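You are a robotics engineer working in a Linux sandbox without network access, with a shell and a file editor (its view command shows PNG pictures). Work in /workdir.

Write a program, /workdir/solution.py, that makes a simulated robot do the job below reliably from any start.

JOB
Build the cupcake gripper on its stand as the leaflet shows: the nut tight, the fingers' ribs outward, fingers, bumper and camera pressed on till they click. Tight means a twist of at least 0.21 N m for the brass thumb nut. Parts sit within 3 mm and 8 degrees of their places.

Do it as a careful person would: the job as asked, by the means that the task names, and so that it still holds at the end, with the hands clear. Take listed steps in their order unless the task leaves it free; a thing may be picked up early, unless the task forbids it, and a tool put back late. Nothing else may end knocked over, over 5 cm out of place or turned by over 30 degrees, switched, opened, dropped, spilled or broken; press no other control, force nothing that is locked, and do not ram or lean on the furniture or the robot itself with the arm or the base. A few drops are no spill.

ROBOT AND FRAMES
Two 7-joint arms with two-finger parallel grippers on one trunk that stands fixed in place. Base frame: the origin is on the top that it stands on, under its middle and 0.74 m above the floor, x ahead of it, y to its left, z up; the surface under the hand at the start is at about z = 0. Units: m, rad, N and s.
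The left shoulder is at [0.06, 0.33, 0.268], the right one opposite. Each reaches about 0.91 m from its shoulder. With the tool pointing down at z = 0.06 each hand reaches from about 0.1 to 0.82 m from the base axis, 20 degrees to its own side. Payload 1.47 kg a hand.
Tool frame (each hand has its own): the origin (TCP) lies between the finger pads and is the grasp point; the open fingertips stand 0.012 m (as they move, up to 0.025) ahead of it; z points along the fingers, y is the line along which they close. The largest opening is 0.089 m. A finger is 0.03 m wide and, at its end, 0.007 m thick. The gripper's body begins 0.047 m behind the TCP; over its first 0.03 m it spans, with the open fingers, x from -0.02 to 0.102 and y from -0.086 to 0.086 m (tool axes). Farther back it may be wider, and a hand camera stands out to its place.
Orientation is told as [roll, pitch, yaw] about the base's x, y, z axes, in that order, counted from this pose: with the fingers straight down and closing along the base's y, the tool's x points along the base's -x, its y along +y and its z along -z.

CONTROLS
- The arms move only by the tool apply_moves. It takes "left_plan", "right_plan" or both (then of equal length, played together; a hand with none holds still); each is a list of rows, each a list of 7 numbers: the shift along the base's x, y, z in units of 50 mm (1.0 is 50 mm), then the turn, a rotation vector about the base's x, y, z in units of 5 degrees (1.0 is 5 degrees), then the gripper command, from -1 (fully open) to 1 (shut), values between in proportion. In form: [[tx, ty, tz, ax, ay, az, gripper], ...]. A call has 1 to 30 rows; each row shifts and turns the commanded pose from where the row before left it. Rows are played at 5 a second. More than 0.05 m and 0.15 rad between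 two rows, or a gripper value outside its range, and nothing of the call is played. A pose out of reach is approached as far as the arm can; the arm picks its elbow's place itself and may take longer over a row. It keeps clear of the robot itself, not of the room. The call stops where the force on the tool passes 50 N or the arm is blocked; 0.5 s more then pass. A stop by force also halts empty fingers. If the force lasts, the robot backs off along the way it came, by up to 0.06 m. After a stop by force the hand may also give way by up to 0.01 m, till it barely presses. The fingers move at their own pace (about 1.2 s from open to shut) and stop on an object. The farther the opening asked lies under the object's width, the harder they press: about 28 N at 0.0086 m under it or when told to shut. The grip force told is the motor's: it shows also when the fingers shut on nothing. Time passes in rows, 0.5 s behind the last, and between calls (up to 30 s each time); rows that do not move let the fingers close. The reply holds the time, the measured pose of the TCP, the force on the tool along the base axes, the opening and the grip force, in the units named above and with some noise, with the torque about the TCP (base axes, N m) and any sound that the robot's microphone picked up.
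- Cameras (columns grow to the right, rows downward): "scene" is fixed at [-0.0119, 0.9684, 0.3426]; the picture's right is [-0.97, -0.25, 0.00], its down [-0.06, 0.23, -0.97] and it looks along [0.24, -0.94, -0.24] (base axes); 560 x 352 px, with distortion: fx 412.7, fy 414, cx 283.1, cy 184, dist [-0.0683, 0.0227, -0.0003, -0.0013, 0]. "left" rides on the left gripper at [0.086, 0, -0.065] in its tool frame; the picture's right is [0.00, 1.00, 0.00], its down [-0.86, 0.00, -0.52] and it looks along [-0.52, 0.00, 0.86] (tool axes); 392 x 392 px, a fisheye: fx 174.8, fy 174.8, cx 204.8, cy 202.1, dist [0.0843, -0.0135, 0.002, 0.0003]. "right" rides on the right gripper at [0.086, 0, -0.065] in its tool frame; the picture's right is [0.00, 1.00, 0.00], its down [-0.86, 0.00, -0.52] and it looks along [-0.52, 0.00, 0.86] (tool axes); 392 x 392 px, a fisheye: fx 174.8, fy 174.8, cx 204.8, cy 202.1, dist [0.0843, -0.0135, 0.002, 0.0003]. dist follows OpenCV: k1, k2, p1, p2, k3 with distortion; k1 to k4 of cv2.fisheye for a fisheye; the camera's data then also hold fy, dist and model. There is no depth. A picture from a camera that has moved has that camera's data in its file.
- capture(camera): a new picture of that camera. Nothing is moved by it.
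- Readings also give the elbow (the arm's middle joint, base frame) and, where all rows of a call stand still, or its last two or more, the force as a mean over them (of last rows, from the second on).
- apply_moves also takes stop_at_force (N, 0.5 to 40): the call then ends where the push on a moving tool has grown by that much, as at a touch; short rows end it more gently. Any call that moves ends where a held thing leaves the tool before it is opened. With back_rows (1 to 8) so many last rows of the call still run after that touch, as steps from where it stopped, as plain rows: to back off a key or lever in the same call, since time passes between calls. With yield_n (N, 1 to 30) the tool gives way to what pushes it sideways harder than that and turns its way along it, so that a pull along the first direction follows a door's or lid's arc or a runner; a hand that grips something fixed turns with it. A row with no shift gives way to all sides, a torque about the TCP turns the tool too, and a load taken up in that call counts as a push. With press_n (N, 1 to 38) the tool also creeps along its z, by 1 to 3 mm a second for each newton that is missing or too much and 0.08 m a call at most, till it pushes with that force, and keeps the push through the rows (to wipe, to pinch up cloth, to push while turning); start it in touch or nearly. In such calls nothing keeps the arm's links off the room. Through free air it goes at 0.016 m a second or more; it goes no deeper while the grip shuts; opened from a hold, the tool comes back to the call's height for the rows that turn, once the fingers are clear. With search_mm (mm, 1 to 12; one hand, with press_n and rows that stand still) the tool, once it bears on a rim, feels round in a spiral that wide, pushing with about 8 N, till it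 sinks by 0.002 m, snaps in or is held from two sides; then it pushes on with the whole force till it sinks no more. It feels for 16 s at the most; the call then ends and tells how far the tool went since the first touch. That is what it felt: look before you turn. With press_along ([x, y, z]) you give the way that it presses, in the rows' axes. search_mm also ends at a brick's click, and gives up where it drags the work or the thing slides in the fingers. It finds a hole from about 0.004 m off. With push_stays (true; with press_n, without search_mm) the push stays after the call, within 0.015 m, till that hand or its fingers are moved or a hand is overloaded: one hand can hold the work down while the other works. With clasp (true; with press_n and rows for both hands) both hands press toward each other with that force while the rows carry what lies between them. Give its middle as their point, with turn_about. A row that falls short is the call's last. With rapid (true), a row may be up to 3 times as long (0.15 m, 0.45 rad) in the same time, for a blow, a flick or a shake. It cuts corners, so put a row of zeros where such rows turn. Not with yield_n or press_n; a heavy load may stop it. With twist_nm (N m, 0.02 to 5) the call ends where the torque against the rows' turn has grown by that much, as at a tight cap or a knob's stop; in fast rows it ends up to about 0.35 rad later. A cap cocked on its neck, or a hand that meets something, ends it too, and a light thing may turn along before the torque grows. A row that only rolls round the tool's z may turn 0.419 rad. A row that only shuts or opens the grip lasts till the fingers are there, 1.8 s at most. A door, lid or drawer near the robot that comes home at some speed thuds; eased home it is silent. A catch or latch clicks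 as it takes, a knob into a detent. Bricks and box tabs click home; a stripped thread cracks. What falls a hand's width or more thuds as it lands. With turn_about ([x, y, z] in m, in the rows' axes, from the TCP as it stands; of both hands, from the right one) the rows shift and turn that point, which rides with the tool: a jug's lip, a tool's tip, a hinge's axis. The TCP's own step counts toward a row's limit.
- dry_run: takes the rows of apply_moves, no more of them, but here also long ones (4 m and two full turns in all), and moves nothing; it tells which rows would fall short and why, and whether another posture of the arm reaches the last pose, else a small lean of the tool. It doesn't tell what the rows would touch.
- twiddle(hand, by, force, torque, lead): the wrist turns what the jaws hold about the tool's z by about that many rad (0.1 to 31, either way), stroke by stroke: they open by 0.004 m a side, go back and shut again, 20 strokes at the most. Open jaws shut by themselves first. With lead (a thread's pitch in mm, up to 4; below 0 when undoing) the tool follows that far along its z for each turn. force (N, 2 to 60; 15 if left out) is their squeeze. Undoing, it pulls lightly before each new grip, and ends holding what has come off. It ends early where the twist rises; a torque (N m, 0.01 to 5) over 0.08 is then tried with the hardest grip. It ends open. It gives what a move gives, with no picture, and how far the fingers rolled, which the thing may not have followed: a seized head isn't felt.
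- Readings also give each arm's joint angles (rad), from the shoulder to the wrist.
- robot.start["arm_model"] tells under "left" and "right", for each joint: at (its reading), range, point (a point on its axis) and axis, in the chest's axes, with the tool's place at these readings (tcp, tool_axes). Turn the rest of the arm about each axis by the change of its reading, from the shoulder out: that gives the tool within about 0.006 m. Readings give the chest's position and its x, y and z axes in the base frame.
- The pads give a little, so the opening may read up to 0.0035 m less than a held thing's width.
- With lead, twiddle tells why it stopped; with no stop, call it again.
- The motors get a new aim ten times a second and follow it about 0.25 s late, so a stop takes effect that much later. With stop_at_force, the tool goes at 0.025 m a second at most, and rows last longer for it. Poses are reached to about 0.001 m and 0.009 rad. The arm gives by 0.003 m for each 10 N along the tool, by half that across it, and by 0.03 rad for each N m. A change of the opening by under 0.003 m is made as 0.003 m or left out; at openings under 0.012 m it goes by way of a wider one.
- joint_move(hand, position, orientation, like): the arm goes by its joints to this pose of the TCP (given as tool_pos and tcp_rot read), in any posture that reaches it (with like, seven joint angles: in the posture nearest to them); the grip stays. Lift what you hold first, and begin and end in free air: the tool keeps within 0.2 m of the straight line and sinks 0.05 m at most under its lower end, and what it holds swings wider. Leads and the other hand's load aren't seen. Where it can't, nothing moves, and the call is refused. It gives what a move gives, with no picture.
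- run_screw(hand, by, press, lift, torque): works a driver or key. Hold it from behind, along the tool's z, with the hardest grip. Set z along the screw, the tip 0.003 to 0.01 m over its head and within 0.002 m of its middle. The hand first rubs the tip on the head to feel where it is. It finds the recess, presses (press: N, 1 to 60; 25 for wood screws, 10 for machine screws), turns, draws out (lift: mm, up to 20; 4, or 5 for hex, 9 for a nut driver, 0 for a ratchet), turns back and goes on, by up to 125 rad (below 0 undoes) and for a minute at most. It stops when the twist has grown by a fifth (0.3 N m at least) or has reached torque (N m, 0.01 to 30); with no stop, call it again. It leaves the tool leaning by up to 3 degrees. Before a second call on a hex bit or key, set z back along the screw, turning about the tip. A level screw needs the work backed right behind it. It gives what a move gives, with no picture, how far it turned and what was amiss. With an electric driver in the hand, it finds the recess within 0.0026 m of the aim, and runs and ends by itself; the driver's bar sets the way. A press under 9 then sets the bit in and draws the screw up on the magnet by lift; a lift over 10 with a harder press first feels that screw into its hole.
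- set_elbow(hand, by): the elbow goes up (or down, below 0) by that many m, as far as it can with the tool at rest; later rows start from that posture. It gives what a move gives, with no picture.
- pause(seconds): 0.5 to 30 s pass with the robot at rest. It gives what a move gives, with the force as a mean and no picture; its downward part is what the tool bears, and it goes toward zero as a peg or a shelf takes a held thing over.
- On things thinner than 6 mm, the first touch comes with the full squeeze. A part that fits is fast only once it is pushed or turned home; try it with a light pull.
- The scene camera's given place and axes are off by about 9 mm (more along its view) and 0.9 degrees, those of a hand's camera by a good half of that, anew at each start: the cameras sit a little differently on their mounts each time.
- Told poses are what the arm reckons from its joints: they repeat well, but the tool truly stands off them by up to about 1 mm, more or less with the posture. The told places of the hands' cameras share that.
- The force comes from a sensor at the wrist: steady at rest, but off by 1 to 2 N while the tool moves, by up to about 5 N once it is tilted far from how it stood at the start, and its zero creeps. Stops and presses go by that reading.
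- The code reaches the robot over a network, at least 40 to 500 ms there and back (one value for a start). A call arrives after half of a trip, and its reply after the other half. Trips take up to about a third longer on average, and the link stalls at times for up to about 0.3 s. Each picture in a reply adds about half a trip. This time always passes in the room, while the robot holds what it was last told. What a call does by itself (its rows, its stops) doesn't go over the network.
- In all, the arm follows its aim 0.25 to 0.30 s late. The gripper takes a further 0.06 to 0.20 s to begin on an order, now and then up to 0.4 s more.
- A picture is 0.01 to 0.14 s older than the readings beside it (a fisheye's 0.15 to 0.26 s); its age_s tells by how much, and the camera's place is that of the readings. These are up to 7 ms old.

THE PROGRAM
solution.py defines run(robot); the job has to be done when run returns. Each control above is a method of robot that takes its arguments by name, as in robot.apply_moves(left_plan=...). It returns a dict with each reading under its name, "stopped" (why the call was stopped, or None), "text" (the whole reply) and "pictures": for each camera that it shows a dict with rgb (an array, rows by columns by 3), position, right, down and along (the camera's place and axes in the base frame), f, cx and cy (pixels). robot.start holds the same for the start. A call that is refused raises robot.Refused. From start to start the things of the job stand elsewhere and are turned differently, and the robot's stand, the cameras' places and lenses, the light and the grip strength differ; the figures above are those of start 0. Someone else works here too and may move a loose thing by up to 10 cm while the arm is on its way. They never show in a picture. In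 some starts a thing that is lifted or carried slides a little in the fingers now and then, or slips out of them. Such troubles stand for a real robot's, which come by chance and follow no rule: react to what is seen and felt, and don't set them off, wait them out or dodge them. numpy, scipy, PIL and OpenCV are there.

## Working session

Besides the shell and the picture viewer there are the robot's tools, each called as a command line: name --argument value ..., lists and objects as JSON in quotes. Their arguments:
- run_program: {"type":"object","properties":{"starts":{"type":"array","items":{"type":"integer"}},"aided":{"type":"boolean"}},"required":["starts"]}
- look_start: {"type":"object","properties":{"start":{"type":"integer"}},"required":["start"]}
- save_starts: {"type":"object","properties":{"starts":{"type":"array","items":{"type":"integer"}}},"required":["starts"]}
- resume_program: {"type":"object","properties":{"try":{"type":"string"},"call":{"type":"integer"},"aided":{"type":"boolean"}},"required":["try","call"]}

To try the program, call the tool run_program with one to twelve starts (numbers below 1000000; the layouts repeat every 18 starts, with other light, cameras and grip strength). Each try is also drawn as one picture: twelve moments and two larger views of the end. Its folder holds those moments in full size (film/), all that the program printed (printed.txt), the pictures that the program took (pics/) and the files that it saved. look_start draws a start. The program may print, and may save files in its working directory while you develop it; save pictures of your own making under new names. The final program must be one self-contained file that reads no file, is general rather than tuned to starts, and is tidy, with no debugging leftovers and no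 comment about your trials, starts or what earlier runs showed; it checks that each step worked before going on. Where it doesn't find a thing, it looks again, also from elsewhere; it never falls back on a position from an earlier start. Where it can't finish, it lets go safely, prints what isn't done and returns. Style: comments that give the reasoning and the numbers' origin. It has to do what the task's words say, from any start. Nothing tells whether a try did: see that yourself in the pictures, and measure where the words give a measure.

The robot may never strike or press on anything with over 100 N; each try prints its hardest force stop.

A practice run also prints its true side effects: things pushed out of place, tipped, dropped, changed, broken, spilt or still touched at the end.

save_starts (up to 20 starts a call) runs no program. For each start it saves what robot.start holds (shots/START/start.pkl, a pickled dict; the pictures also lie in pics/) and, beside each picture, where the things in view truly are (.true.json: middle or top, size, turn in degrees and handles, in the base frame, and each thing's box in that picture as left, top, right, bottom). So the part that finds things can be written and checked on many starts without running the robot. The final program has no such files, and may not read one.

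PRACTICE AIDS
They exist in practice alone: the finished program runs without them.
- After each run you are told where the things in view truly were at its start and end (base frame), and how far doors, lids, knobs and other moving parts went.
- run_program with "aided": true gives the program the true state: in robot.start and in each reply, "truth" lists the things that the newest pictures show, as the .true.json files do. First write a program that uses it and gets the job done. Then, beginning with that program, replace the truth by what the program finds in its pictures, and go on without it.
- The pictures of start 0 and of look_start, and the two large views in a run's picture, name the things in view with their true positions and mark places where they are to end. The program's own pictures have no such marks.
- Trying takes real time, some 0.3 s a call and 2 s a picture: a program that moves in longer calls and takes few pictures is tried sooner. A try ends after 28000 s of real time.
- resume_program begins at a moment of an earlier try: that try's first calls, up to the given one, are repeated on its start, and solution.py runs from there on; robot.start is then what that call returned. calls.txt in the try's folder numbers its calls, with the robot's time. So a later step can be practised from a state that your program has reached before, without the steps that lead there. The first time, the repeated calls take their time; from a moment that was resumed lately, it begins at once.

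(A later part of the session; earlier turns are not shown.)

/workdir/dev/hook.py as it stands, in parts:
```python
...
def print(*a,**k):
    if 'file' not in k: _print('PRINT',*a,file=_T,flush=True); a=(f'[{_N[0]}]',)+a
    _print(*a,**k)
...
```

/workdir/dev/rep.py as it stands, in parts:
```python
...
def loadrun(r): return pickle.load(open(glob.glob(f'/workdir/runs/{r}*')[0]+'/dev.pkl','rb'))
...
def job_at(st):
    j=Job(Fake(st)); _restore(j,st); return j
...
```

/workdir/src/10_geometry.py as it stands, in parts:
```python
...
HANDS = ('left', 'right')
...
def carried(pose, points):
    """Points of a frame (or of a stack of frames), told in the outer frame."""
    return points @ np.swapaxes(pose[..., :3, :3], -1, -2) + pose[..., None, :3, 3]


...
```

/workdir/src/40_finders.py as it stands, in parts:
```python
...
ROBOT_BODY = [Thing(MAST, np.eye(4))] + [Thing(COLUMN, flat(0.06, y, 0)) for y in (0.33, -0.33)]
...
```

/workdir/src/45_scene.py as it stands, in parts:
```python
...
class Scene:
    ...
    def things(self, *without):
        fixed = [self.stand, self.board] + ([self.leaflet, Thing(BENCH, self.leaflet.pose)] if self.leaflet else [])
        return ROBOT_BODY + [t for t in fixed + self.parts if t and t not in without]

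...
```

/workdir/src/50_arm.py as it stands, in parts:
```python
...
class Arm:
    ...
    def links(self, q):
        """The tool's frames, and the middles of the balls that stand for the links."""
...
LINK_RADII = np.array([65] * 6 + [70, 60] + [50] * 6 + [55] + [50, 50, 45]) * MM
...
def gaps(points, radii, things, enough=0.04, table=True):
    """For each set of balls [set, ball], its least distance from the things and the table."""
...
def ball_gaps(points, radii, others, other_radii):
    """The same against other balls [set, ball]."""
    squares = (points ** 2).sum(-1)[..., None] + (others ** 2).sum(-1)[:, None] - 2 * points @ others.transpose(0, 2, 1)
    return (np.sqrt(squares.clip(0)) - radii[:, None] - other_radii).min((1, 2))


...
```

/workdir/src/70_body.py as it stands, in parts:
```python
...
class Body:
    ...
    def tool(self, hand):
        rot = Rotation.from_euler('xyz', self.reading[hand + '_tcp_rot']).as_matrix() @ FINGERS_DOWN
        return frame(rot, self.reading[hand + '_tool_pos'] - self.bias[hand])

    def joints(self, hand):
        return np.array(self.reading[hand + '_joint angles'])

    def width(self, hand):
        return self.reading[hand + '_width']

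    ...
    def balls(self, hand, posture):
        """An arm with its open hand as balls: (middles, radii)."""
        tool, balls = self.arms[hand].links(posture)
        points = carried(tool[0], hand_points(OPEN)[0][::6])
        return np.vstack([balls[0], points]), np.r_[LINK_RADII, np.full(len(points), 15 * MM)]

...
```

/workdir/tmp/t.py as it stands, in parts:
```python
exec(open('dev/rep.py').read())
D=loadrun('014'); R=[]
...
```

```bash
cd /workdir; for s in 0 1 2 3; do echo == $s; grep -h "HELD\|INSPECT" runs/015_start$s/trace.txt | sed 's/, /,/g; s/ hub hub.*//' | cut -c1-130; done
```

```text
== 0
    HELD hub@[340.5,70.2,169.6] y90 r0 d0.00 tilt0  truth[-0.5,0.8,-0.6] yaw90.0 tilt0
INSPECT hub@[339.8,70.2,73.5] y89 r0 d0.17 [0.93 0.95]  truth[0.2,-0.2,0.5] yaw89.0 tilt0
    HELD mount@[400.0,239.7,69.3] y60 r0 d0.00 tilt0  truth[0.0,0.3,-0.3] yaw60.0 tilt0
    HELD mount@[339.8,110.9,140.7] y89 r0 d0.00 tilt0  truth[0.2,0.1,-0.7] yaw89.0 tilt1
INSPECT mount@[340.4,110.5,87.0] y89 r0 d0.18 [0.92 1.  ]  truth[-0.4,1.5,-0.0] yaw89.0 tilt0
    HELD mount@[381.0,68.1,139.2] y-0 r0 d0.00 tilt0  truth[0.0,0.9,-0.2] yaw-1.0 tilt0
INSPECT mount@[380.2,69.5,87.0] y-1 r0 d0.18 [0.91 1.  ]  truth[0.8,0.5,-0.0] yaw-1.0 tilt0
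    HELD mount@[338.4,29.1,141.2] y-91 r0 d0.00 tilt0  truth[-0.4,-0.1,-0.2] yaw-91.0 tilt0
INSPECT mount@[338.5,29.6,87.0] y-91 r0 d0.16 [0.92 1.  ]  truth[0.5,-1.6,-0.0] yaw-91.0 tilt0
    HELD mount@[379.1,239.4,68.6] y-180 r0 d0.00 tilt0  truth[-0.1,0.6,-1.6] yaw180.0 tilt3
    HELD mount@[297.9,72.2,140.6] y179 r0 d0.00 tilt0  truth[0.1,0.8,-0.6] yaw179.0 tilt1
INSPECT mount@[298.3,71.9,87.0] y179 r0 d0.18 [0.94 0.9 ]  truth[0.7,1.1,0.0] yaw179.0 tilt0
    HELD disc@[379.5,240.1,53.8] y0 r0 d0.00 tilt0  truth[-0.5,-0.1,0.2] yaw-23.0 tilt0
    HELD disc@[340.2,69.6,167.1] y-15 r0 d0.00 tilt0  truth[-1.2,0.4,-0.1] yaw-38.0 tilt0
INSPECT disc@[340.0,70.0,91.5] y-15 r0 d0.18 [0.98 0.82]  truth[-0.0,1.0,0.5] yaw-36.0 tilt0
    HELD nut@[339.8,69.4,170.2] y45 r0 d0.00 tilt0  truth[1.2,1.6,-0.2] yaw146.0 tilt0
INSPECT nut@[340.0,70.0,104.0] y45 r0 d0.18 [0.73 0.55]  truth[-0.0,-0.0,7.0] yaw152.0 tilt0
INSPECT nut@[340.0,70.0,104.0] y45 r0 d0.18 [0.77 0.56]  truth[-0.0,-0.0,-0.0] yaw112.0 tilt0
    HELD bumper@[340.6,69.2,169.9] y45 r0 d0.00 tilt0  truth[5.4,10.8,-2.9] yaw-147.0 tilt0
    HELD bumper@[379.9,240.5,59.5] y60 r0 d0.00 tilt0  truth[2.1,10.5,0.5] yaw-144.0 tilt51
    HELD bumper@[340.0,69.7,170.6] y45 r0 d0.00 tilt0  truth[-2.0,-0.7,-0.6] yaw-144.0 tilt0
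INSPECT bumper@[340.0,70.0,122.5] y45 r0 d0.18 [0.95 1.  ]  truth[-0.0,-0.0,0.5] yaw-146.0 tilt0
    HELD finger@[380.1,-160.0,60.4] y-150 r2 d0.00 tilt92  truth[-1.1,2.0,-0.4] yaw-150.0 tilt92
    HELD finger@[381.0,-159.9,88.3] y-120 r0 d0.00 tilt0  truth[-2.0,0.9,-0.3] yaw-121.0 tilt1
    HELD finger@[338.5,28.4,183.7] y-92 r0 d0.00 tilt0  truth[-0.5,-2.4,1.3] yaw-92.0 tilt0
    HELD finger@[379.8,-160.2,88.2] y-120 r0 d0.00 tilt0  truth[-1.8,-1.8,1.8] yaw-120.0 tilt4
    HELD finger@[338.8,27.7,183.7] y-92 r0 d0.00 tilt0  truth[0.2,-2.7,0.3] yaw-91.0 tilt0
    HELD finger@[380.2,-160.0,88.4] y-120 r0 d0.00 tilt0  truth[-1.2,-2.0,-1.4] yaw-120.0 tilt2
    HELD finger@[338.5,28.1,183.9] y-91 r0 d0.00 tilt0  truth[0.5,-3.1,0.1] yaw-91.0 tilt0
INSPECT finger@[338.5,28.8,135.5] y-91 r0 d0.18 [0.96 0.8 ]  truth[-0.5,-0.8,0.5] yaw-92.0 tilt0
    HELD finger@[380.3,240.0,60.8] y-90 r2 d0.00 tilt92  truth[-2.3,1.0,0.2] yaw-90.0 tilt93
    HELD finger@[380.8,-159.3,88.6] y-120 r0 d0.00 tilt0  truth[-1.8,0.3,0.4] yaw-120.0 tilt2
    HELD finger@[381.8,69.9,185.1] y-2 r0 d0.00 tilt0  truth[1.2,0.1,0.9] yaw-2.0 tilt0
INSPECT finger@[381.5,69.8,135.5] y-1 r0 d0.16 [0.89 0.33]  truth[0.5,-1.8,0.5] yaw-2.0 tilt0
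    HELD finger@[339.5,-159.7,88.9] y-120 r0 d0.00 tilt0  truth[-0.5,0.7,1.1] yaw-120.0 tilt1
    HELD finger@[297.6,71.5,184.5] y179 r0 d0.00 tilt0  truth[-1.6,-0.5,0.5] yaw179.0 tilt0
INSPECT finger@[297.6,71.9,135.5] y179 r0 d0.15 [0.94 0.8 ]  truth[0.4,0.1,0.5] yaw179.0 tilt0
    HELD finger@[339.6,-160.4,60.8] y120 r2 d0.00 tilt92  truth[1.4,1.4,0.2] yaw120.0 tilt92
    HELD finger@[339.9,-159.1,88.2] y-120 r0 d0.00 tilt0  truth[-0.9,0.1,0.8] yaw-120.0 tilt0
    HELD finger@[340.4,112.1,184.3] y89 r0 d0.00 tilt0  truth[0.6,1.9,0.7] yaw88.0 tilt0
INSPECT finger@[340.6,112.8,135.5] y89 r0 d0.16 [0.93 0.8 ]  truth[0.4,-0.8,0.5] yaw88.0 tilt0
    HELD camera@[339.8,-140.8,72.1] y-150 r0 d0.00 tilt0  truth[0.2,0.8,-0.1] yaw30.0 tilt1
    HELD camera@[340.1,-139.4,71.3] y-150 r0 d0.00 tilt0  truth[0.9,0.4,-0.3] yaw30.0 tilt0
    HELD camera@[340.3,-140.2,71.5] y-150 r0 d0.00 tilt0  truth[0.7,0.2,-0.5] yaw30.0 tilt0
    HELD camera@[340.0,-140.3,72.0] y-150 r0 d0.00 tilt0  truth[1.0,0.3,0.0] yaw31.0 tilt0
    HELD camera@[340.4,-139.7,71.9] y-150 r0 d0.00 tilt0  truth[0.6,0.7,-0.9] yaw31.0 tilt0
    HELD camera@[340.2,-139.6,71.3] y-150 r0 d0.00 tilt0  truth[0.8,0.6,-0.3] yaw31.0 tilt0
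    HELD camera@[340.2,-139.8,72.0] y-150 r0 d0.00 tilt0  truth[0.8,0.8,0.0] yaw31.0 tilt0
    HELD camera@[340.4,-140.2,71.9] y-150 r0 d0.00 tilt0  truth[0.6,0.2,-0.9] yaw31.0 tilt0
    HELD camera@[339.7,-139.8,72.0] y-150 r0 d0.00 tilt0  truth[0.3,0.8,0.0] yaw31.0 tilt0
    HELD camera@[283.2,13.7,112.1] y-135 r0 d0.00 tilt0  truth[-0.2,0.3,-0.1] yaw47.0 tilt0
INSPECT camera@[283.3,13.6,61.5] y-135 r0 d0.16 [0. 0.]  truth[0.7,0.4,0.5] yaw46.0 tilt0
== 1
    HELD hub@[339.3,-80.3,170.2] y90 r0 d0.00 tilt0  truth[-0.3,-0.7,-0.2] yaw0.0 tilt0
INSPECT hub@[339.8,-78.4,73.5] y90 r0 d0.16 [0.85 0.95]  truth[0.2,-1.6,0.5] yaw0.0 tilt0
    HELD mount@[339.8,-36.4,138.7] y90 r0 d0.00 tilt0  truth[0.2,-0.6,0.3] yaw90.0 tilt0
INSPECT mount@[341.2,-37.8,87.0] y89 r0 d0.17 [0.91 0.92]  truth[-1.2,-0.2,-0.0] yaw90.0 tilt0
    HELD mount@[339.3,-119.9,140.3] y-91 r0 d0.00 tilt0  truth[0.7,-0.1,-0.3] yaw-91.0 tilt0
INSPECT mount@[340.5,-121.1,87.0] y-90 r0 d0.16 [0.97 0.94]  truth[0.5,0.1,-0.0] yaw-91.0 tilt0
    HELD mount@[381.7,-80.2,140.3] y0 r0 d0.00 tilt0  truth[1.3,0.2,0.7] yaw0.0 tilt6
INSPECT mount@[381.7,-79.7,87.0] y0 r0 d0.16 [0.9 1. ]  truth[-0.7,-0.3,-0.0] yaw1.0 tilt0
    HELD mount@[441.0,420.1,230.1] y-60 r10 d0.00 tilt50  truth[-102.0,-459.1,-143.1] yaw90.0 tilt0
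    HELD mount@[158.5,600.9,394.4] y-100 r0 d0.00 tilt10  truth[180.5,-639.9,-307.4] yaw90.0 tilt0
    HELD mount@[158.5,600.8,394.3] y-100 r0 d0.00 tilt10  truth[180.5,-639.8,-307.3] yaw90.0 tilt0
    HELD mount@[675.6,158.8,313.4] y-180 r0 d0.00 tilt10  truth[-294.6,-238.8,-226.4] yaw1.0 tilt0
    HELD mount@[620.0,571.2,135.6] y-135 r0 d0.00 tilt10  truth[-281.0,-610.2,-48.6] yaw90.0 tilt0
    HELD mount@[658.7,647.5,87.4] y-136 r0 d0.00 tilt10  truth[-319.7,-686.5,-0.4] yaw90.0 tilt0
== 2
    HELD hub@[339.7,-29.3,169.4] y0 r0 d0.00 tilt0  truth[0.3,0.3,-0.4] yaw90.0 tilt0
INSPECT hub@[339.8,-30.2,73.5] y1 r0 d0.17 [0.9  0.95]  truth[0.2,0.2,0.5] yaw90.0 tilt0
    HELD mount@[420.5,300.0,69.3] y-90 r0 d0.00 tilt0  truth[1.5,-0.0,-0.3] yaw-87.0 tilt0
    HELD mount@[340.1,-72.2,140.5] y-89 r0 d0.00 tilt0  truth[-0.1,-0.8,0.5] yaw-89.0 tilt0
INSPECT mount@[340.4,-70.6,87.0] y-89 r0 d0.18 [0.9 1. ]  truth[-0.4,-1.4,0.0] yaw-90.0 tilt0
    HELD mount@[382.4,-28.8,139.6] y0 r0 d0.00 tilt0  truth[0.6,-0.2,-0.6] yaw1.0 tilt0
INSPECT mount@[380.5,-30.1,87.0] y1 r0 d0.18 [0.93 1.  ]  truth[1.5,0.1,0.0] yaw1.0 tilt0
    HELD mount@[338.5,11.3,140.3] y91 r0 d0.00 tilt0  truth[-0.5,0.7,-0.3] yaw91.0 tilt0
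INSPECT mount@[338.9,10.3,87.0] y91 r0 d0.18 [0.93 1.  ]  truth[-0.9,0.7,0.0] yaw91.0 tilt0
    HELD mount@[380.1,139.3,69.1] y120 r0 d0.00 tilt0  truth[-1.1,1.7,-0.1] yaw120.0 tilt0
    HELD mount@[298.5,-32.4,140.1] y-179 r0 d0.00 tilt0  truth[0.5,0.4,-0.1] yaw-179.0 tilt0
INSPECT mount@[298.4,-31.7,87.0] y-179 r0 d0.18 [0.96 0.92]  truth[0.6,-0.3,-0.0] yaw-180.0 tilt0
    HELD disc@[340.0,-29.9,167.0] y45 r0 d0.00 tilt0  truth[0.0,-0.1,-0.0] yaw130.0 tilt0
INSPECT disc@[339.9,-29.9,91.5] y45 r0 d0.18 [0.95 0.83]  truth[1.1,-0.1,0.5] yaw129.0 tilt0
    HELD nut@[340.2,-30.9,170.4] y45 r0 d0.00 tilt0  truth[0.8,0.9,-0.4] yaw-171.0 tilt0
INSPECT nut@[339.9,-29.9,104.0] y45 r0 d0.18 [0.72 0.56]  truth[0.1,-0.1,7.0] yaw-171.0 tilt0
INSPECT nut@[339.9,-29.9,104.0] y45 r0 d0.18 [0.8  0.57]  truth[0.1,-0.1,-0.0] yaw151.0 tilt0
    HELD bumper@[339.7,-29.6,170.8] y15 r0 d0.00 tilt0  truth[-0.7,-1.4,0.2] yaw-94.0 tilt0
INSPECT bumper@[339.9,-29.9,122.5] y15 r0 d0.18 [0.96 1.  ]  truth[0.1,-0.1,0.5] yaw-94.0 tilt0
    HELD finger@[379.8,139.9,61.1] y-30 r2 d0.00 tilt92  truth[-0.8,-1.9,-0.1] yaw-30.0 tilt92
    HELD finger@[380.0,139.3,61.5] y-30 r2 d0.00 tilt92  truth[-1.0,-1.3,-0.5] yaw-30.0 tilt92
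    HELD finger@[380.1,139.9,61.4] y-30 r2 d0.00 tilt92  truth[-1.1,-0.9,-0.4] yaw-30.0 tilt92
    HELD finger@[380.0,140.5,61.5] y-30 r2 d0.00 tilt92  truth[-1.0,-1.5,-0.5] yaw-30.0 tilt91
    HELD finger@[379.6,140.3,61.0] y-30 r2 d0.00 tilt92  truth[-0.6,-2.3,0.0] yaw-30.0 tilt92
    HELD finger@[380.4,140.1,61.1] y-30 r2 d0.00 tilt92  truth[-1.4,-1.1,-0.1] yaw-30.0 tilt92
    HELD finger@[378.7,140.0,60.8] y-30 r2 d0.00 tilt92  truth[-0.7,-1.0,0.2] yaw-31.0 tilt91
    HELD finger@[379.7,140.0,60.8] y-30 r2 d0.00 tilt92  truth[-0.7,-1.0,0.2] yaw-30.0 tilt92
    HELD finger@[380.3,139.8,61.8] y-30 r2 d0.00 tilt92  truth[-1.3,-1.8,0.2] yaw-30.0 tilt92
    HELD finger@[380.2,140.0,61.4] y-30 r2 d0.00 tilt92  truth[-1.2,-2.0,-0.4] yaw-30.0 tilt92
    HELD finger@[380.4,140.7,61.3] y-30 r2 d0.00 tilt92  truth[-1.4,-1.7,-0.3] yaw-30.0 tilt92
    HELD finger@[380.2,140.0,61.4] y-30 r2 d0.00 tilt92  truth[-1.2,-1.0,-0.4] yaw-30.0 tilt92
    HELD finger@[379.9,140.2,61.9] y-30 r2 d0.00 tilt92  truth[-0.9,-1.2,-0.9] yaw-30.0 tilt92
    HELD finger@[379.9,139.9,61.5] y-30 r2 d0.00 tilt92  truth[-0.9,-0.9,-0.5] yaw-30.0 tilt92
== 3
    HELD hub@[339.2,71.3,169.1] y90 r0 d0.00 tilt0  truth[-0.2,0.7,-1.1] yaw90.0 tilt0
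INSPECT hub@[339.9,69.5,73.5] y90 r0 d0.16 [0.93 0.95]  truth[0.1,0.5,0.5] yaw89.0 tilt0
    HELD mount@[381.3,69.9,139.9] y-0 r0 d0.00 tilt0  truth[1.7,0.1,0.1] yaw0.0 tilt0
INSPECT mount@[380.0,69.4,87.0] y-0 r0 d0.17 [0.94 1.  ]  truth[2.0,0.6,-0.0] yaw0.0 tilt0
    HELD mount@[296.8,70.2,139.5] y180 r0 d0.00 tilt0  truth[0.2,0.8,-0.5] yaw180.0 tilt0
INSPECT mount@[297.5,69.5,87.0] y-180 r0 d0.17 [0.96 0.96]  truth[0.5,0.5,-0.0] yaw180.0 tilt0
    HELD mount@[338.3,110.9,139.2] y90 r0 d0.00 tilt0  truth[-0.3,1.1,-0.2] yaw90.0 tilt1
INSPECT mount@[338.9,110.6,87.0] y91 r0 d0.17 [0.94 1.  ]  truth[0.1,1.4,-0.0] yaw90.0 tilt0
    HELD mount@[339.9,29.1,139.9] y-89 r0 d0.00 tilt0  truth[1.1,-2.1,-3.9] yaw-89.0 tilt2
INSPECT mount@[340.2,28.1,87.0] y-89 r0 d0.18 [0.84 1.  ]  truth[-1.2,0.9,-0.0] yaw-90.0 tilt0
    HELD disc@[338.8,69.4,166.7] y15 r0 d0.00 tilt0  truth[0.2,-0.4,0.3] yaw35.0 tilt0
INSPECT disc@[339.5,70.2,91.5] y15 r0 d0.17 [0.95 0.84]  truth[0.5,-0.2,0.5] yaw33.0 tilt0
    HELD nut@[339.1,70.7,169.5] y15 r0 d0.00 tilt0  truth[0.9,-0.7,0.5] yaw-174.0 tilt0
INSPECT nut@[339.5,70.2,104.0] y15 r0 d0.27 [0.3  0.57]  truth[0.5,-0.2,7.0] yaw-175.0 tilt0
INSPECT nut@[339.5,70.2,104.0] y15 r0 d0.27 [0.06 0.58]  truth[0.5,-0.2,-0.0] yaw152.0 tilt0
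    HELD bumper@[380.1,260.1,59.1] y-0 r0 d0.00 tilt0  truth[-0.1,-1.1,-0.1] yaw80.0 tilt1
    HELD bumper@[339.3,70.9,170.5] y-15 r0 d0.00 tilt0  truth[-0.3,0.1,-0.5] yaw65.0 tilt0
INSPECT bumper@[339.5,70.2,122.5] y-15 r0 d0.17 [0.95 1.  ]  truth[0.5,-0.2,0.5] yaw65.0 tilt0
    HELD finger@[379.3,260.3,60.3] y-60 r2 d0.00 tilt92  truth[-1.3,-0.3,0.7] yaw-60.0 tilt92
    HELD finger@[339.2,-279.5,89.1] y-120 r0 d0.00 tilt0  truth[-1.2,0.5,0.9] yaw-120.0 tilt1
    HELD finger@[340.0,26.4,184.2] y-89 r0 d0.00 tilt0  truth[1.0,-0.4,-0.2] yaw-89.0 tilt1
INSPECT finger@[340.2,27.3,135.5] y-89 r0 d0.17 [0.89 0.34]  truth[-1.2,0.7,0.5] yaw-89.0 tilt0
    HELD finger@[378.8,260.5,59.7] y-120 r2 d0.00 tilt92  truth[-0.8,0.5,-1.7] yaw-120.0 tilt96
    HELD finger@[339.9,-280.2,87.9] y-120 r0 d0.00 tilt0  truth[-2.9,1.2,0.1] yaw-120.0 tilt4
    HELD finger@[381.1,70.4,183.9] y1 r0 d0.00 tilt0  truth[0.9,-0.4,0.1] yaw1.0 tilt0
INSPECT finger@[381.6,70.0,135.5] y1 r0 d0.17 [0.95 0.34]  truth[-0.6,0.0,0.5] yaw1.0 tilt0
    HELD finger@[359.8,-240.0,88.8] y-30 r0 d0.00 tilt0  truth[0.2,-3.0,0.2] yaw-30.0 tilt3
    HELD finger@[338.9,110.6,184.6] y91 r0 d0.00 tilt0  truth[0.1,1.4,-3.6] yaw91.0 tilt1
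INSPECT finger@[338.9,111.3,135.5] y91 r0 d0.17 [0.95 0.31]  truth[1.1,1.7,0.5] yaw91.0 tilt0
    HELD finger@[340.1,-139.9,88.4] y90 r0 d0.00 tilt0  truth[0.9,-0.1,1.6] yaw90.0 tilt0
    HELD finger@[297.6,69.0,184.3] y-179 r0 d0.00 tilt0  truth[-2.6,-0.0,0.7] yaw-179.0 tilt1
INSPECT finger@[297.6,68.7,135.5] y-179 r0 d0.17 [0.86 0.8 ]  truth[0.4,2.3,0.5] yaw-179.0 tilt0
    HELD camera@[340.4,-140.3,62.6] y20 r1 d0.00 tilt90  truth[2.6,-2.7,-0.6] yaw-60.0 tilt90
    HELD camera@[340.5,-140.0,71.8] y-150 r2 d0.00 tilt180  truth[0.5,0.0,0.2] yaw178.0 tilt180
    HELD camera@[339.9,-140.6,62.4] y-30 r1 d0.00 tilt90  truth[0.1,0.6,8.6] yaw-121.0 tilt90
    HELD camera@[340.5,-139.7,71.7] y-150 r0 d0.00 tilt0  truth[0.5,-0.3,0.3] yaw-121.0 tilt0
    HELD camera@[282.5,13.2,111.7] y165 r0 d0.00 tilt0  truth[0.5,-0.2,-0.7] yaw-167.0 tilt0
INSPECT camera@[282.8,13.8,61.5] y165 r0 d0.17 [0. 0.]  truth[1.2,0.2,0.5] yaw-168.0 tilt0
```

View /workdir/runs/015_start0/film.png

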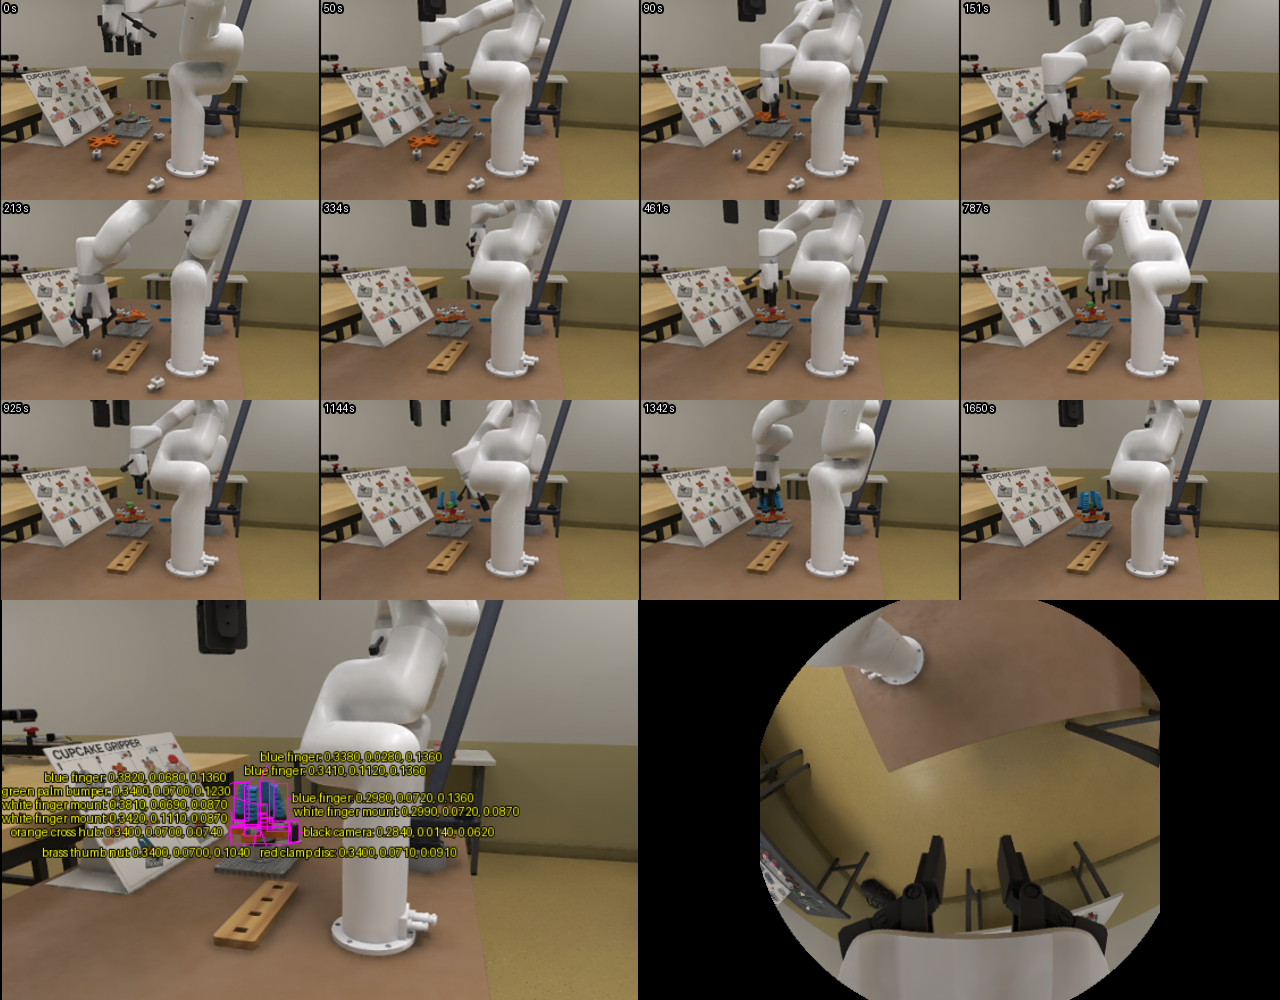

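```bash
cd /workdir && f=runs/015_start1/trace.txt; awk '/^[0-9]+ /{n=$1} n>=118 && n<=200' $f | grep -v "capture\|^    [~+] \(finger\|nut\|bumper\|camera\|disc\)" | sed 's/, /,/g' | cut -c1-250 | grep -v "apply.*stop_a=5 n=2 " | head -80
```

```text
118 apply r n=3 d=[0.0,0.0,0.0] g=1.0 p [294.2,210.6,42.7] r [0.4,0.1,-17.0] F [0.2,0.1,0.1] Tz 0.0 w 24.0 27.7
119 apply r n=5 d=[-0.0,-0.2,59.7] g=1.0 p [294.2,210.0,102.5] r [-0.2,0.1,-17.5] F [0.3,0.2,-0.1] Tz 0.0 w 24.0 28.2
120 joint r dq=0.01 q=[1.1,0.5,0.0,1.6,-0.0,1.1,-1.7] p [293.9,211.3,161.5] r [-0.2,0.1,-17.5] F [0.8,0.5,-0.4] Tz 0.0 w 24.0 28.2
121 joint r dq=0.08 q=[0.7,-0.1,-0.1,2.4,-0.0,0.9,0.7] p [384.8,-79.3,163.7] r [0.0,-0.1,-179.5] F [0.4,0.3,0.0] Tz 0.0 w 24.0 27.9
    HELD mount@[381.7,-80.2,140.3] y0 r0 d0.00 tilt0  truth[1.3,0.2,0.7] yaw0.0 tilt6
123 apply r stop_a=5 n=4 d=[-0.1,0.5,-34.3] g=1.0 p [384.5,-78.3,129.1] r [0.0,-0.1,179.7] F [-0.1,0.4,-0.1] Tz 0.0 w 24.0 27.7
126 apply r stop_a=4 n=10 d=[-0.7,0.2,-20.3] g=1.0 p [385.1,-79.2,122.4] r [0.0,-0.1,-179.8] F [0.2,0.3,1.1] Tz 0.0 w 24.0 28.1 stopped in row 6 (right hand): FORCE
127 apply r press_=[0,0,-1] press_=8 n=3 d=[0.0,0.0,0.0] g=1.0 p [385.6,-78.4,120.2] r [0.0,0.1,-179.9] F [-0.5,-1.7,6.8] Tz -0.01 w 24.0 28.0
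128 apply r press_=[0,0,-1] press_=10 search=3 n=3 d=[0.0,0.0,0.0] g=1.0 p [383.0,-79.6,111.8] r [-0.7,-1.4,-179.4] F [-0.2,-0.3,1.4] Tz 0.01 w 24.0 27.6 the right tool went since the first touch: [-0.0027,-0.0011,-0.0084] stopped in row 3 (right han
129 apply r n=3 d=[0.0,0.0,0.0] g=0.11 p [383.0,-79.6,111.8] r [-0.8,-1.4,-179.4] F [0.2,0.0,0.4] Tz 0.0 w 40.0 0.0
130 apply r n=5 d=[0.0,0.0,60.0] g=0.11 p [382.4,-79.4,172.0] r [-0.8,-1.4,-179.4] F [0.4,0.2,-0.1] Tz -0.01 w 40.0 0.3
INSPECT mount@[381.7,-79.7,87.0] y0 r0 d0.16 [0.9 1. ]  truth[-0.7,-0.3,-0.0] yaw1.0 tilt0 hub hub@[340.4,-79.8,73.5] y90 r0 d0.16  truth[-0.4,-0.2,0.5] yaw0.0 tilt0
STATE 131 mount
CHOSE mount@[110.3,196.7,19.0] y-23 r0 d0.15 left pinch0 lean0 open44 cost3.3/0.5 final=True goal[296.4,-79.9,68.0] cpu16
132 joint r dq=0.0 q=[0.1,-0.3,-0.0,2.2,0.0,1.2,0.6] p [449.0,-315.6,257.7] r [-1.1,-1.1,145.2] F [0.5,0.1,0.1] Tz 0.0 w 40.0 0.1
133 joint r dq=0.0 q=[-0.6,-0.4,-0.0,2.1,0.0,1.4,0.6] p [348.2,-523.5,339.0] r [-0.8,-0.7,109.9] F [0.6,0.2,0.3] Tz 0.01 w 40.0 0.0
134 joint r dq=0.02 q=[-1.2,-0.6,0.0,2.1,0.0,1.7,0.6] p [157.0,-597.3,411.3] r [-0.5,-0.1,74.2] F [0.5,0.0,0.4] Tz 0.0 w 40.0 0.0
135 joint l dq=0.03 q=[-0.7,-0.6,0.2,2.3,-0.9,0.9,-1.3] p [387.1,624.5,451.5] r [-39.9,-49.4,127.6] F [-1.6,1.2,1.0] Tz -0.25 w 60.2 0.0
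136 joint l dq=0.03 q=[-0.3,-0.6,0.4,2.6,-1.7,0.0,-0.7] p [494.9,200.4,312.2] r [-40.3,-55.1,48.6] F [0.3,-1.4,1.6] Tz 0.18 w 60.2 0.1
137 joint_move REFUSED it found no way there; nothing moved {'hand': 'left','position': [0.112753223331446,0.1947781280571364,0.10092610945983915],'like': [0.12979045262092423,-0.6069923625646734,0.7247764510003524,2.8724302767359724,-2.6012088393497
PRINT Trying again: the left arm stopped on its way: it found no way there; nothing moved.
STATE 137 mount
CHOSE mount@[110.3,196.7,19.0] y-23 r0 d0.15 right pinch0 lean10 open44 cost0.3/0.3 final=False goal[381.4,97.6,0.0] cpu17
138 joint l dq=0.0 q=[-0.7,-0.6,0.2,2.3,-0.9,0.9,-0.7] p [383.2,629.8,447.9] r [-56.5,-20.9,157.7] F [-1.9,1.6,0.8] Tz -0.28 w 60.2 0.1
139 joint l dq=0.0 q=[-1.2,-0.6,0.0,2.0,0.0,1.7,-0.7] p [158.0,597.7,411.3] r [-0.2,0.1,-150.0] F [-0.1,0.0,-0.4] Tz 0.0 w 60.2 0.1
140 joint r dq=0.02 q=[-0.4,-0.3,0.0,2.1,0.1,1.4,-0.1] p [437.5,-447.8,332.0] r [-5.1,1.1,164.5] F [0.7,0.0,0.0] Tz 0.01 w 40.0 0.1
141 joint r dq=0.15 q=[0.4,0.0,0.1,2.0,0.2,1.1,-0.8] p [459.8,-65.5,223.6] r [-5.7,7.0,-108.3] F [0.4,-0.2,-0.1] Tz 0.0 w 40.0 0.0
142 joint_move REFUSED it found no way there; nothing moved {'hand': 'right','position': [0.12474474427413823,0.19160265815089939,0.0938030057424871],'like': [1.4156994235651443,0.33318281079793743,-0.0228440443549928,2.0362426784715892,0.26215480272
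PRINT Trying again: the right arm stopped on its way: it found no way there; nothing moved.
STATE 142 mount
CHOSE mount@[110.3,196.7,19.0] y-23 r0 d0.15 left pinch0 lean10 open44 cost4.2/0.4 final=False goal[377.6,98.6,0.0] cpu19
143 joint r dq=0.01 q=[-0.4,-0.3,0.1,2.0,0.1,1.4,-0.8] p [439.7,-445.9,331.0] r [-2.2,3.1,-154.0] F [0.4,0.0,0.0] Tz 0.0 w 40.0 0.0
144 joint r dq=0.06 q=[-1.2,-0.6,-0.0,2.1,-0.0,1.7,-0.8] p [158.5,-596.3,411.2] r [0.2,0.1,157.2] F [0.4,0.1,0.0] Tz 0.0 w 40.0 0.0
145 joint l dq=0.01 q=[-0.4,-0.7,-0.2,2.2,0.5,1.1,-0.2] p [400.3,507.5,459.8] r [33.4,27.7,-138.9] F [0.4,-1.9,0.1] Tz 0.17 w 60.2 0.0
146 joint l dq=0.01 q=[0.3,-0.7,-0.5,2.4,1.0,0.6,0.3] p [506.2,364.3,506.8] r [74.8,-4.0,-121.4] F [1.1,-2.2,0.7] Tz 0.18 w 60.2 0.1
147 joint l dq=0.04 q=[1.0,-0.8,-0.7,2.5,1.5,0.1,0.8] p [524.9,219.2,406.0] r [62.0,-61.9,-105.6] F [1.1,-1.9,0.8] Tz 0.1 w 60.2 0.1
148 joint l dq=0.03 q=[1.8,-0.9,-0.9,2.7,1.9,-0.5,1.3] p [366.3,90.2,198.4] r [-27.0,-38.1,-21.2] F [1.6,-1.1,-0.2] Tz -0.09 w 60.2 0.1
149 joint l dq=0.08 q=[2.6,-0.8,-1.2,2.8,2.4,-1.0,1.7] p [124.6,189.9,94.1] r [-0.1,9.7,-22.7] F [0.7,0.0,-0.1] Tz 0.0 w 60.2 0.1
150 apply l n=3 d=[0.0,0.0,0.0] g=0.02 p [124.7,189.9,93.6] r [-0.1,9.8,-22.7] F [0.4,0.4,-0.2] Tz 0.01 w 44.2 0.0
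    ~ mount@[109.6,196.6,19.0] y-24 r0 d0.17 by 1.0  truth[1.4,-0.6,0.0] yaw-23.0 tilt0
152 apply l stop_a=5 n=5 d=[-8.5,2.9,-47.1] g=0.02 p [116.3,192.7,46.9] r [0.2,10.2,-23.5] F [0.0,0.8,-0.5] Tz 0.02 w 44.2 0.2
153 apply l stop_a=5 n=6 d=[-2.0,0.9,-12.2] g=0.02 p [114.7,193.3,34.8] r [0.2,10.2,-23.5] F [-0.1,0.4,-0.3] Tz 0.0 w 44.2 0.1
154 apply l n=3 d=[0.0,0.0,0.0] g=1.0 p [114.2,193.4,34.7] r [-0.2,10.2,-23.6] F [0.2,0.2,-0.3] Tz 0.01 w 24.0 27.9
155 apply l n=6 d=[0.1,0.2,60.0] g=1.0 p [114.5,193.7,94.7] r [0.1,10.1,-23.6] F [0.3,0.7,-0.5] Tz 0.01 w 24.0 27.9
156 joint l dq=0.08 q=[1.9,-0.6,-0.7,2.7,1.6,-0.3,1.6] p [320.8,-1.0,219.7] r [-11.9,-47.2,-47.5] F [1.4,-1.4,-0.7] Tz -0.08 w 24.0 27.5
157 joint_move REFUSED it found no way there; nothing moved {'hand': 'left','position': [0.342392776140195,-0.054345080232249196,0.26785294147952726],'like': [1.31049420793239,-0.39690514091623924,-0.36071126337793535,2.609328708852862,0.656096828507
PRINT Trying again: the left arm stopped on its way: it found no way there; nothing moved.
158 joint_move REFUSED it found no way there; nothing moved {'hand': 'left','position': [0.34312242711362934,-0.09799957587932916,0.30803770712427947],'like': [1.4394127465599085,-0.33635059023005354,-0.4565353205396526,2.439746143411027,1.0689332701
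159 joint_move REFUSED it found no way there; nothing moved {'hand': 'left','position': [0.36918336779380717,-0.07433841795105883,0.2593855816684668],'like': [1.1850845421392273,-0.20899169127624134,-0.34653434726616333,2.39160972684515,0.89871388520
160 joint_move REFUSED it found no way there; nothing moved {'hand': 'left','position': [0.3822385448556606,-0.04643115564662971,0.25397363071500867],'like': [1.155139381247637,-0.26160096659915094,-0.3525840289852725,2.4671670547720925,0.98373521931
161 joint_move REFUSED it found no way there; nothing moved {'hand': 'left','position': [0.32764607327214806,-0.10516178884020806,0.30685276608934603],'like': [1.4724735183648523,-0.344179049704349,-0.45358427687813063,2.4508727971633166,1.0119843652
162 joint_move REFUSED it found no way there; nothing moved {'hand': 'left','position': [0.4347221585767122,0.002698188540517274,0.22233652039682605],'like': [1.0061905590753555,-0.17732162148176916,-0.3427876852301084,2.444017577529899,0.82819349296
163 joint_move REFUSED it found no way there; nothing moved {'hand': 'left','position': [0.44710067473353166,0.028473676537479467,0.2198630323715396],'like': [0.9608160465413137,-0.20256144414311522,-0.34537727980125815,2.483109863261474,0.9236864599
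164 joint_move REFUSED it found no way there; nothing moved {'hand': 'left','position': [0.4171499195585671,-0.012844362125003603,0.22031783113578124],'like': [1.05626013972997,-0.18128456155793093,-0.3406176653660446,2.4502205994500796,0.73369097099
165 joint_move REFUSED it found no way there; nothing moved {'hand': 'left','position': [0.41952299618751326,0.021873999106191352,0.24002799664856422],'like': [1.241258954532467,-0.3581611363669246,-0.4607108439948867,2.604507333389585,1.211084271516
166 joint_move REFUSED it found no way there; nothing moved {'hand': 'left','position': [0.4298601157362433,-0.06401557394410985,0.32679897670187974],'like': [1.2676495329386248,-0.2596787820489233,-0.4562934303583662,2.335665355128079,1.070201467748
167 joint_move REFUSED it found no way there; nothing moved {'hand': 'left','position': [0.4436895935255754,-0.03436525113642894,0.2981930496408783],'like': [1.2401130865216974,-0.2598810048508951,-0.45812354806583155,2.3979869500652335,1.12958551964
168 joint_move REFUSED it found no way there; nothing moved {'hand': 'left','position': [0.44778077643047604,-0.007637325937774123,0.2856907297613522],'like': [1.2236106782031082,-0.29729152813187354,-0.46227896479879915,2.4579509629585576,1.18621648
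169 joint_move REFUSED it found no way there; nothing moved {'hand': 'left','position': [0.416639489870997,-0.07220928791605546,0.3245219444601297],'like': [1.2984010084446314,-0.26811275298328296,-0.45465988922591427,2.349100265332819,1.011729147161
170 joint_move REFUSED it found no way there; nothing moved {'hand': 'left','position': [0.28475687745477213,-0.21072248449332093,0.268505578084955],'like': [1.5409515784693557,0.004889729515475949,-0.35165919835058046,2.204133424306414,1.08270238555
171 joint_move REFUSED it found no way there; nothing moved {'hand': 'left','position': [0.2649705274780632,-0.250257420468355,0.28657225916575096],'like': [1.5277414710200587,0.08492547262426409,-0.34509990147554487,2.05265474351026,1.00845729195531
172 joint_move REFUSED it found no way there; nothing moved {'hand': 'left','position': [0.2966977128155748,-0.1696924283862245,0.25504839494740955],'like': [1.6135644562227918,-0.06917475488367852,-0.3538760420877813,2.3828570223498002,1.00405179585
173 joint_move REFUSED it found no way there; nothing moved {'hand': 'left','position': [0.2875991031116589,-0.22186710429417023,0.33712004093056736],'like': [1.6470878437976224,-0.0695569746967385,-0.45608155474435097,2.148389247584958,1.14841918794
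174 joint_move REFUSED it found no way there; nothing moved {'hand': 'left','position': [0.38577092066113977,-0.1867079849202486,0.28415986890068756],'like': [1.3764113147940311,0.06080966495181728,-0.3516160151214229,2.1200260595257134,1.07663001422
175 joint_move REFUSED it found no way there; nothing moved {'hand': 'left','position': [0.3228992392772993,-0.19461116300588022,0.33127921897958945],'like': [1.6127897291770743,-0.10417495564112816,-0.45326241160142133,2.224701257997806,0.8978383064
176 joint_move REFUSED it found no way there; nothing moved {'hand': 'left','position': [0.3401307400779266,-0.16214811462602147,0.31865031395256593],'like': [1.5950821139778986,-0.1591141036940789,-0.44829371163540865,2.3323765130691623,0.8641196693
177 joint_move REFUSED it found no way there; nothing moved {'hand': 'left','position': [0.42650166179400706,0.008611488339467996,0.2522997030981221],'like': [1.2147019874503702,-0.3314424848457027,-0.4557450061243258,2.5604678086812585,1.04747497762
178 joint_move REFUSED it found no way there; nothing moved {'hand': 'left','position': [0.4365044286678978,0.026262522458796386,0.24888947156831487],'like': [1.180096188922414,-0.3379591141162642,-0.45733657304967,2.5701992943099246,1.11044276680456
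179 joint_move REFUSED it found no way there; nothing moved {'hand': 'left','position': [0.44077918200724664,0.04945898940896103,0.24091141137737443],'like': [1.1524823894936753,-0.3628096888411847,-0.4593273519129718,2.6063946275279517,1.17498650080
180 joint_move REFUSED it found no way there; nothing moved {'hand': 'left','position': [0.4139048390589985,-0.0004593029605673843,0.2514813894762119],'like': [1.247914252864535,-0.3443956020189176,-0.4540533612869484,2.5797216713716584,0.98419446884
STATE 180 mount
181 joint_move REFUSED it found no way there; nothing moved {'hand': 'left','position': [0.47641016659580576,0.08598257903000116,0.35732770413548326],'like': [1.0873173809009924,-0.5782499999999999,-0.513,2.5375,1.19025,0.17124999999999996,1.569],'or
182 joint_move REFUSED it found no way there; nothing moved {'hand': 'left','position': [0.47641016659580576,0.08598257903000116,0.35732770413548326],'like': [1.0873173809009924,-0.5782499999999999,-0.513,2.5375,1.19025,0.17124999999999996,1.569],'or
183 joint_move REFUSED it found no way there; nothing moved {'hand': 'left','position': [0.47641016659580576,0.08598257903000116,0.35732770413548326],'like': [1.0873173809009924,-0.5782499999999999,-0.513,2.5375,1.19025,0.17124999999999996,1.569],'or
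184 joint_move REFUSED it found no way there; nothing moved {'hand': 'left','position': [0.47641016659580576,0.08598257903000116,0.35732770413548326],'like': [1.0873173809009924,-0.5782499999999999,-0.513,2.5375,1.19025,0.17124999999999996,1.569],'or
185 joint_move REFUSED it found no way there; nothing moved {'hand': 'left','position': [0.47641016659580576,0.08598257903000116,0.35732770413548326],'like': [1.0873173809009924,-0.5782499999999999,-0.513,2.5375,1.19025,0.17124999999999996,1.569],'or
186 joint_move REFUSED it found no way there; nothing moved {'hand': 'left','position': [0.47641016659580576,0.08598257903000116,0.35732770413548326],'like': [1.0873173809009924,-0.5782499999999999,-0.513,2.5375,1.19025,0.17124999999999996,1.569],'or
187 joint_move REFUSED it found no way there; nothing moved {'hand': 'left','position': [0.47641016659580576,0.08598257903000116,0.35732770413548326],'like': [1.0873173809009924,-0.5782499999999999,-0.513,2.5375,1.19025,0.17124999999999996,1.569],'or
188 joint_move REFUSED it found no way there; nothing moved {'hand': 'left','position': [0.47641016659580576,0.08598257903000116,0.35732770413548326],'like': [1.0873173809009924,-0.5782499999999999,-0.513,2.5375,1.19025,0.17124999999999996,1.569],'or
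189 joint_move REFUSED it found no way there; nothing moved {'hand': 'left','position': [0.39369769118918696,-0.017885399903977334,0.3900032471421789],'like': [1.238,-0.5806666666666667,-0.45600000000000007,2.4833333333333334,1.0579999999999998,0.339
```

```bash
cd /workdir && cat > tmp/ref.py <<'EOF'
exec(open('dev/rep.py').read())
import re,ast
for s,ns in((0,[558]),(1,[137,142,157,181]),(2,[147]),(3,[437])):
    D=loadrun(f'015_start{s}'); L=open(f'runs/015_start{s}/trace.txt').read().split('\n')
    for n in ns:
        l=[x for x in L if x.startswith(f'{n} joint_move REF')][0]; k=eval(l[l.index('{'):]); h=k['hand']
        prev=[x for x in L if re.match(r'\d+ (joint|apply) '+h[0],x) and int(x.split()[0])<n][-1]
        st=D['states'][min(x for x in D['states'] if x>=n)]; j=job_at(st); q0=j.body.joints(h); q1=np.array(k['like'])
        print(s,n,h,'from',q0.round(2),'to',q1.round(2),'w',j.body.width(h),'other',j.body.joints(HANDS[1-HANDS.index(h)]).round(1))
        room=j.room(h); q=np.linspace(q0,q1,9); arm=room.arm; tool,balls=arm.links(q); hand=carried(tool,room.points)
        print('  tcp',(tool[[0,4,8],:3,3]*1000).round().tolist())
        f=lambda a:(a*1000).round().astype(int)
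        print('  hand-things',f(gaps(hand,room.radii,j.scene.things()[3:],0.2)),'hand-body',f(gaps(hand,room.radii,ROBOT_BODY,0.2,False)))
        print('  links-things',f(gaps(balls[:,6:],LINK_RADII[6:],j.scene.things()[3:],0.2)),'links-body',f(gaps(balls[:,6:],LINK_RADII[6:],ROBOT_BODY,0.2,False)))
        print('  hand-links',f(ball_gaps(hand,room.radii,balls[:,:12],LINK_RADII[:12])),'wrist-upper',f(ball_gaps(balls[:,13:],LINK_RADII[13:],balls[:,:3],LINK_RADII[:3])))
        print('  other',f(ball_gaps(np.hstack([balls,hand]),np.r_[LINK_RADII,room.radii],room.other_arm[0][None],room.other_arm[1])))
print(arm.low-0.15,arm.high+0.15)
EOF
OMP_NUM_THREADS=1 python3 tmp/ref.py
```

```text
0 558 right from [0.52 0.15 0.03 2.27 0.   1.17 0.02] to [-0.67  0.61  0.83  2.02  0.29  1.6  -2.47] w 0.04 other [-1.2 -0.6 -0.   2.1 -0.   1.7  0.8]
  tcp [[351.0, -151.0, 88.0], [334.0, -170.0, 74.0], [358.0, -173.0, 136.0]]
  hand-things [39 26 16 13 15 19 33 56 88] hand-body [200 200 200 200 200 200 200 200 200]
  links-things [ 85  89  94 108  96  81  69  77  85] links-body [135 144 137 130 122 114 105  97  88]
  hand-links [166 156 147 144 145 151 141 132 128] wrist-upper [218 223 228 233 238 243 248 253 258]
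  other [346 354 367 385 403 416 427 433 435]
1 137 left from [-0.26 -0.6   0.44  2.6  -1.73  0.04 -0.7 ] to [ 0.13 -0.61  0.72  2.87 -2.6  -0.83 -0.02] w 0.0602 other [-1.2 -0.6  0.   2.1  0.   1.7  0.6]
  tcp [[495.0, 200.0, 313.0], [306.0, 93.0, 171.0], [113.0, 196.0, 101.0]]
  hand-things [169 133 111  86  65  74  73  42  42] hand-body [200 200 194 146  91  79  76  55  35]
  links-things [200 200 181 184 167 173 179 171 168] links-body [98 98 90 80 70 61 59 57 46]
  hand-links [172 171 169 163 136 108  79  51  23] wrist-upper [157 149 142 123 105  88  73  52  33]
  other [313 313 308 300 295 289 284 279 276]
1 142 right from [ 0.38  0.02  0.14  2.04  0.18  1.06 -0.82] to [ 1.42  0.33 -0.02  2.04  0.26  0.75 -1.54] w 0.04 other [-1.2 -0.6  0.   2.1  0.   1.7 -0.7]
  tcp [[460.0, -65.0, 224.0], [325.0, 103.0, 161.0], [125.0, 191.0, 94.0]]
  hand-things [83 74 63 62 83 96 82 51 30] hand-body [200 200 200 200 196 148  95  47  38]
  links-things [196 189 174 158 141 141 164 175 158] links-body [142 133 136 139 143 139 123  98  82]
  hand-links [157 159 161 163 166 169 172 175 178] wrist-upper [254 254 254 254 254 254 255 255 255]
  other [354 329 298 250 189 131  82  42  45]
1 157 left from [ 1.86 -0.57 -0.68  2.7   1.59 -0.34  1.57] to [ 1.31 -0.4  -0.36  2.61  0.66  0.18  1.49] w 0.024 other [-1.2 -0.6 -0.   2.1 -0.   1.7 -0.8]
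  tcp [[321.0, -1.0, 219.0], [344.0, -43.0, 274.0], [342.0, -53.0, 268.0]]
  hand-things [ 68  78  94 106 114 119 119 116 110] hand-body [153 172 180 186 191 197 200 200 198]
  links-things [152 165 176 186 195 200 200 200 200] links-body [77 78 78 79 81 83 85 88 91]
  hand-links [164 167 171 173 175 176 177 178 179] wrist-upper [134 137 140 142 145 148 150 153 156]
  other [249 251 253 256 259 262 265 268 272]
1 181 left from [-0.46  0.8  -0.04  1.05  0.03  1.28  0.27] to [ 1.09 -0.58 -0.51  2.54  1.19  0.17  1.57] w 0.0602 other [-1.2 -0.6 -0.   2.1 -0.   1.7  0.1]
  tcp [[656.0, 646.0, 164.0], [684.0, 243.0, 353.0], [476.0, 87.0, 357.0]]
  hand-things [ 69  77 111 150  93  97 126 160 187] hand-body [200 200 200 200 200 200 200 200 200]
  links-things [149 197 200 200 158 196 200 200 200] links-body [130  98 108 135 153 163 164 147 112]
  hand-links [153 156 160 164 168 172 176 179 180] wrist-upper [361 348 332 312 289 263 235 204 171]
  other [434 429 407 385 376 383 406 411 378]
2 147 right from [ 0.86 -0.1   0.02  2.15  0.    1.09 -0.7 ] to [ 1.38  0.41 -0.    1.88  0.    0.85  2.53] w 0.04 other [-1.2 -0.6 -0.   2.  -0.   1.7 -0.6]
  tcp [[337.0, 11.0, 229.0], [272.0, 122.0, 173.0], [166.0, 209.0, 101.0]]
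  hand-things [83 71 68 59 64 74 77 58 39] hand-body [198 187 181 162 139 122 104  85  51]
  links-things [200 199 186 171 156 149 164 168 168] links-body [134 115 114 118 121 120 113  96  64]
  hand-links [156 163 169 161 161 167 171 164 165] wrist-upper [237 242 247 253 258 263 267 272 277]
  other [253 232 211 188 159 132 101  65  31]
3 437 left from [ 1.03  0.96  0.01  0.98 -0.02  1.64 -0.  ] to [ 1.41  0.37  0.02  2.12 -1.41  1.15  2.42] w 0.04 other [-1.2 -0.6 -0.   2.1 -0.   1.7 -2.5]
  tcp [[358.0, -170.0, 87.0], [377.0, -123.0, 111.0], [320.0, -140.0, 140.0]]
  hand-things [38 28 37 46 59 70 78 77 73] hand-body [200 200 191 181 171 160 139 113  86]
  links-things [150 150 150 132 132 131 128 116  99] links-body [153 143 130 115 103  86  68  72  59]
  hand-links [143 136 134 137 145 157 154 151 153] wrist-upper [364 356 346 333 319 302 284 264 242]
  other [206 185 159 130  97  67  47  46  66]
[-3.05433 -2.02458 -3.05433  0.4     -3.05433 -1.65806 -3.05433] [3.05433 2.05949 3.05433 3.15905 3.05433 3.10669 3.05433]
```

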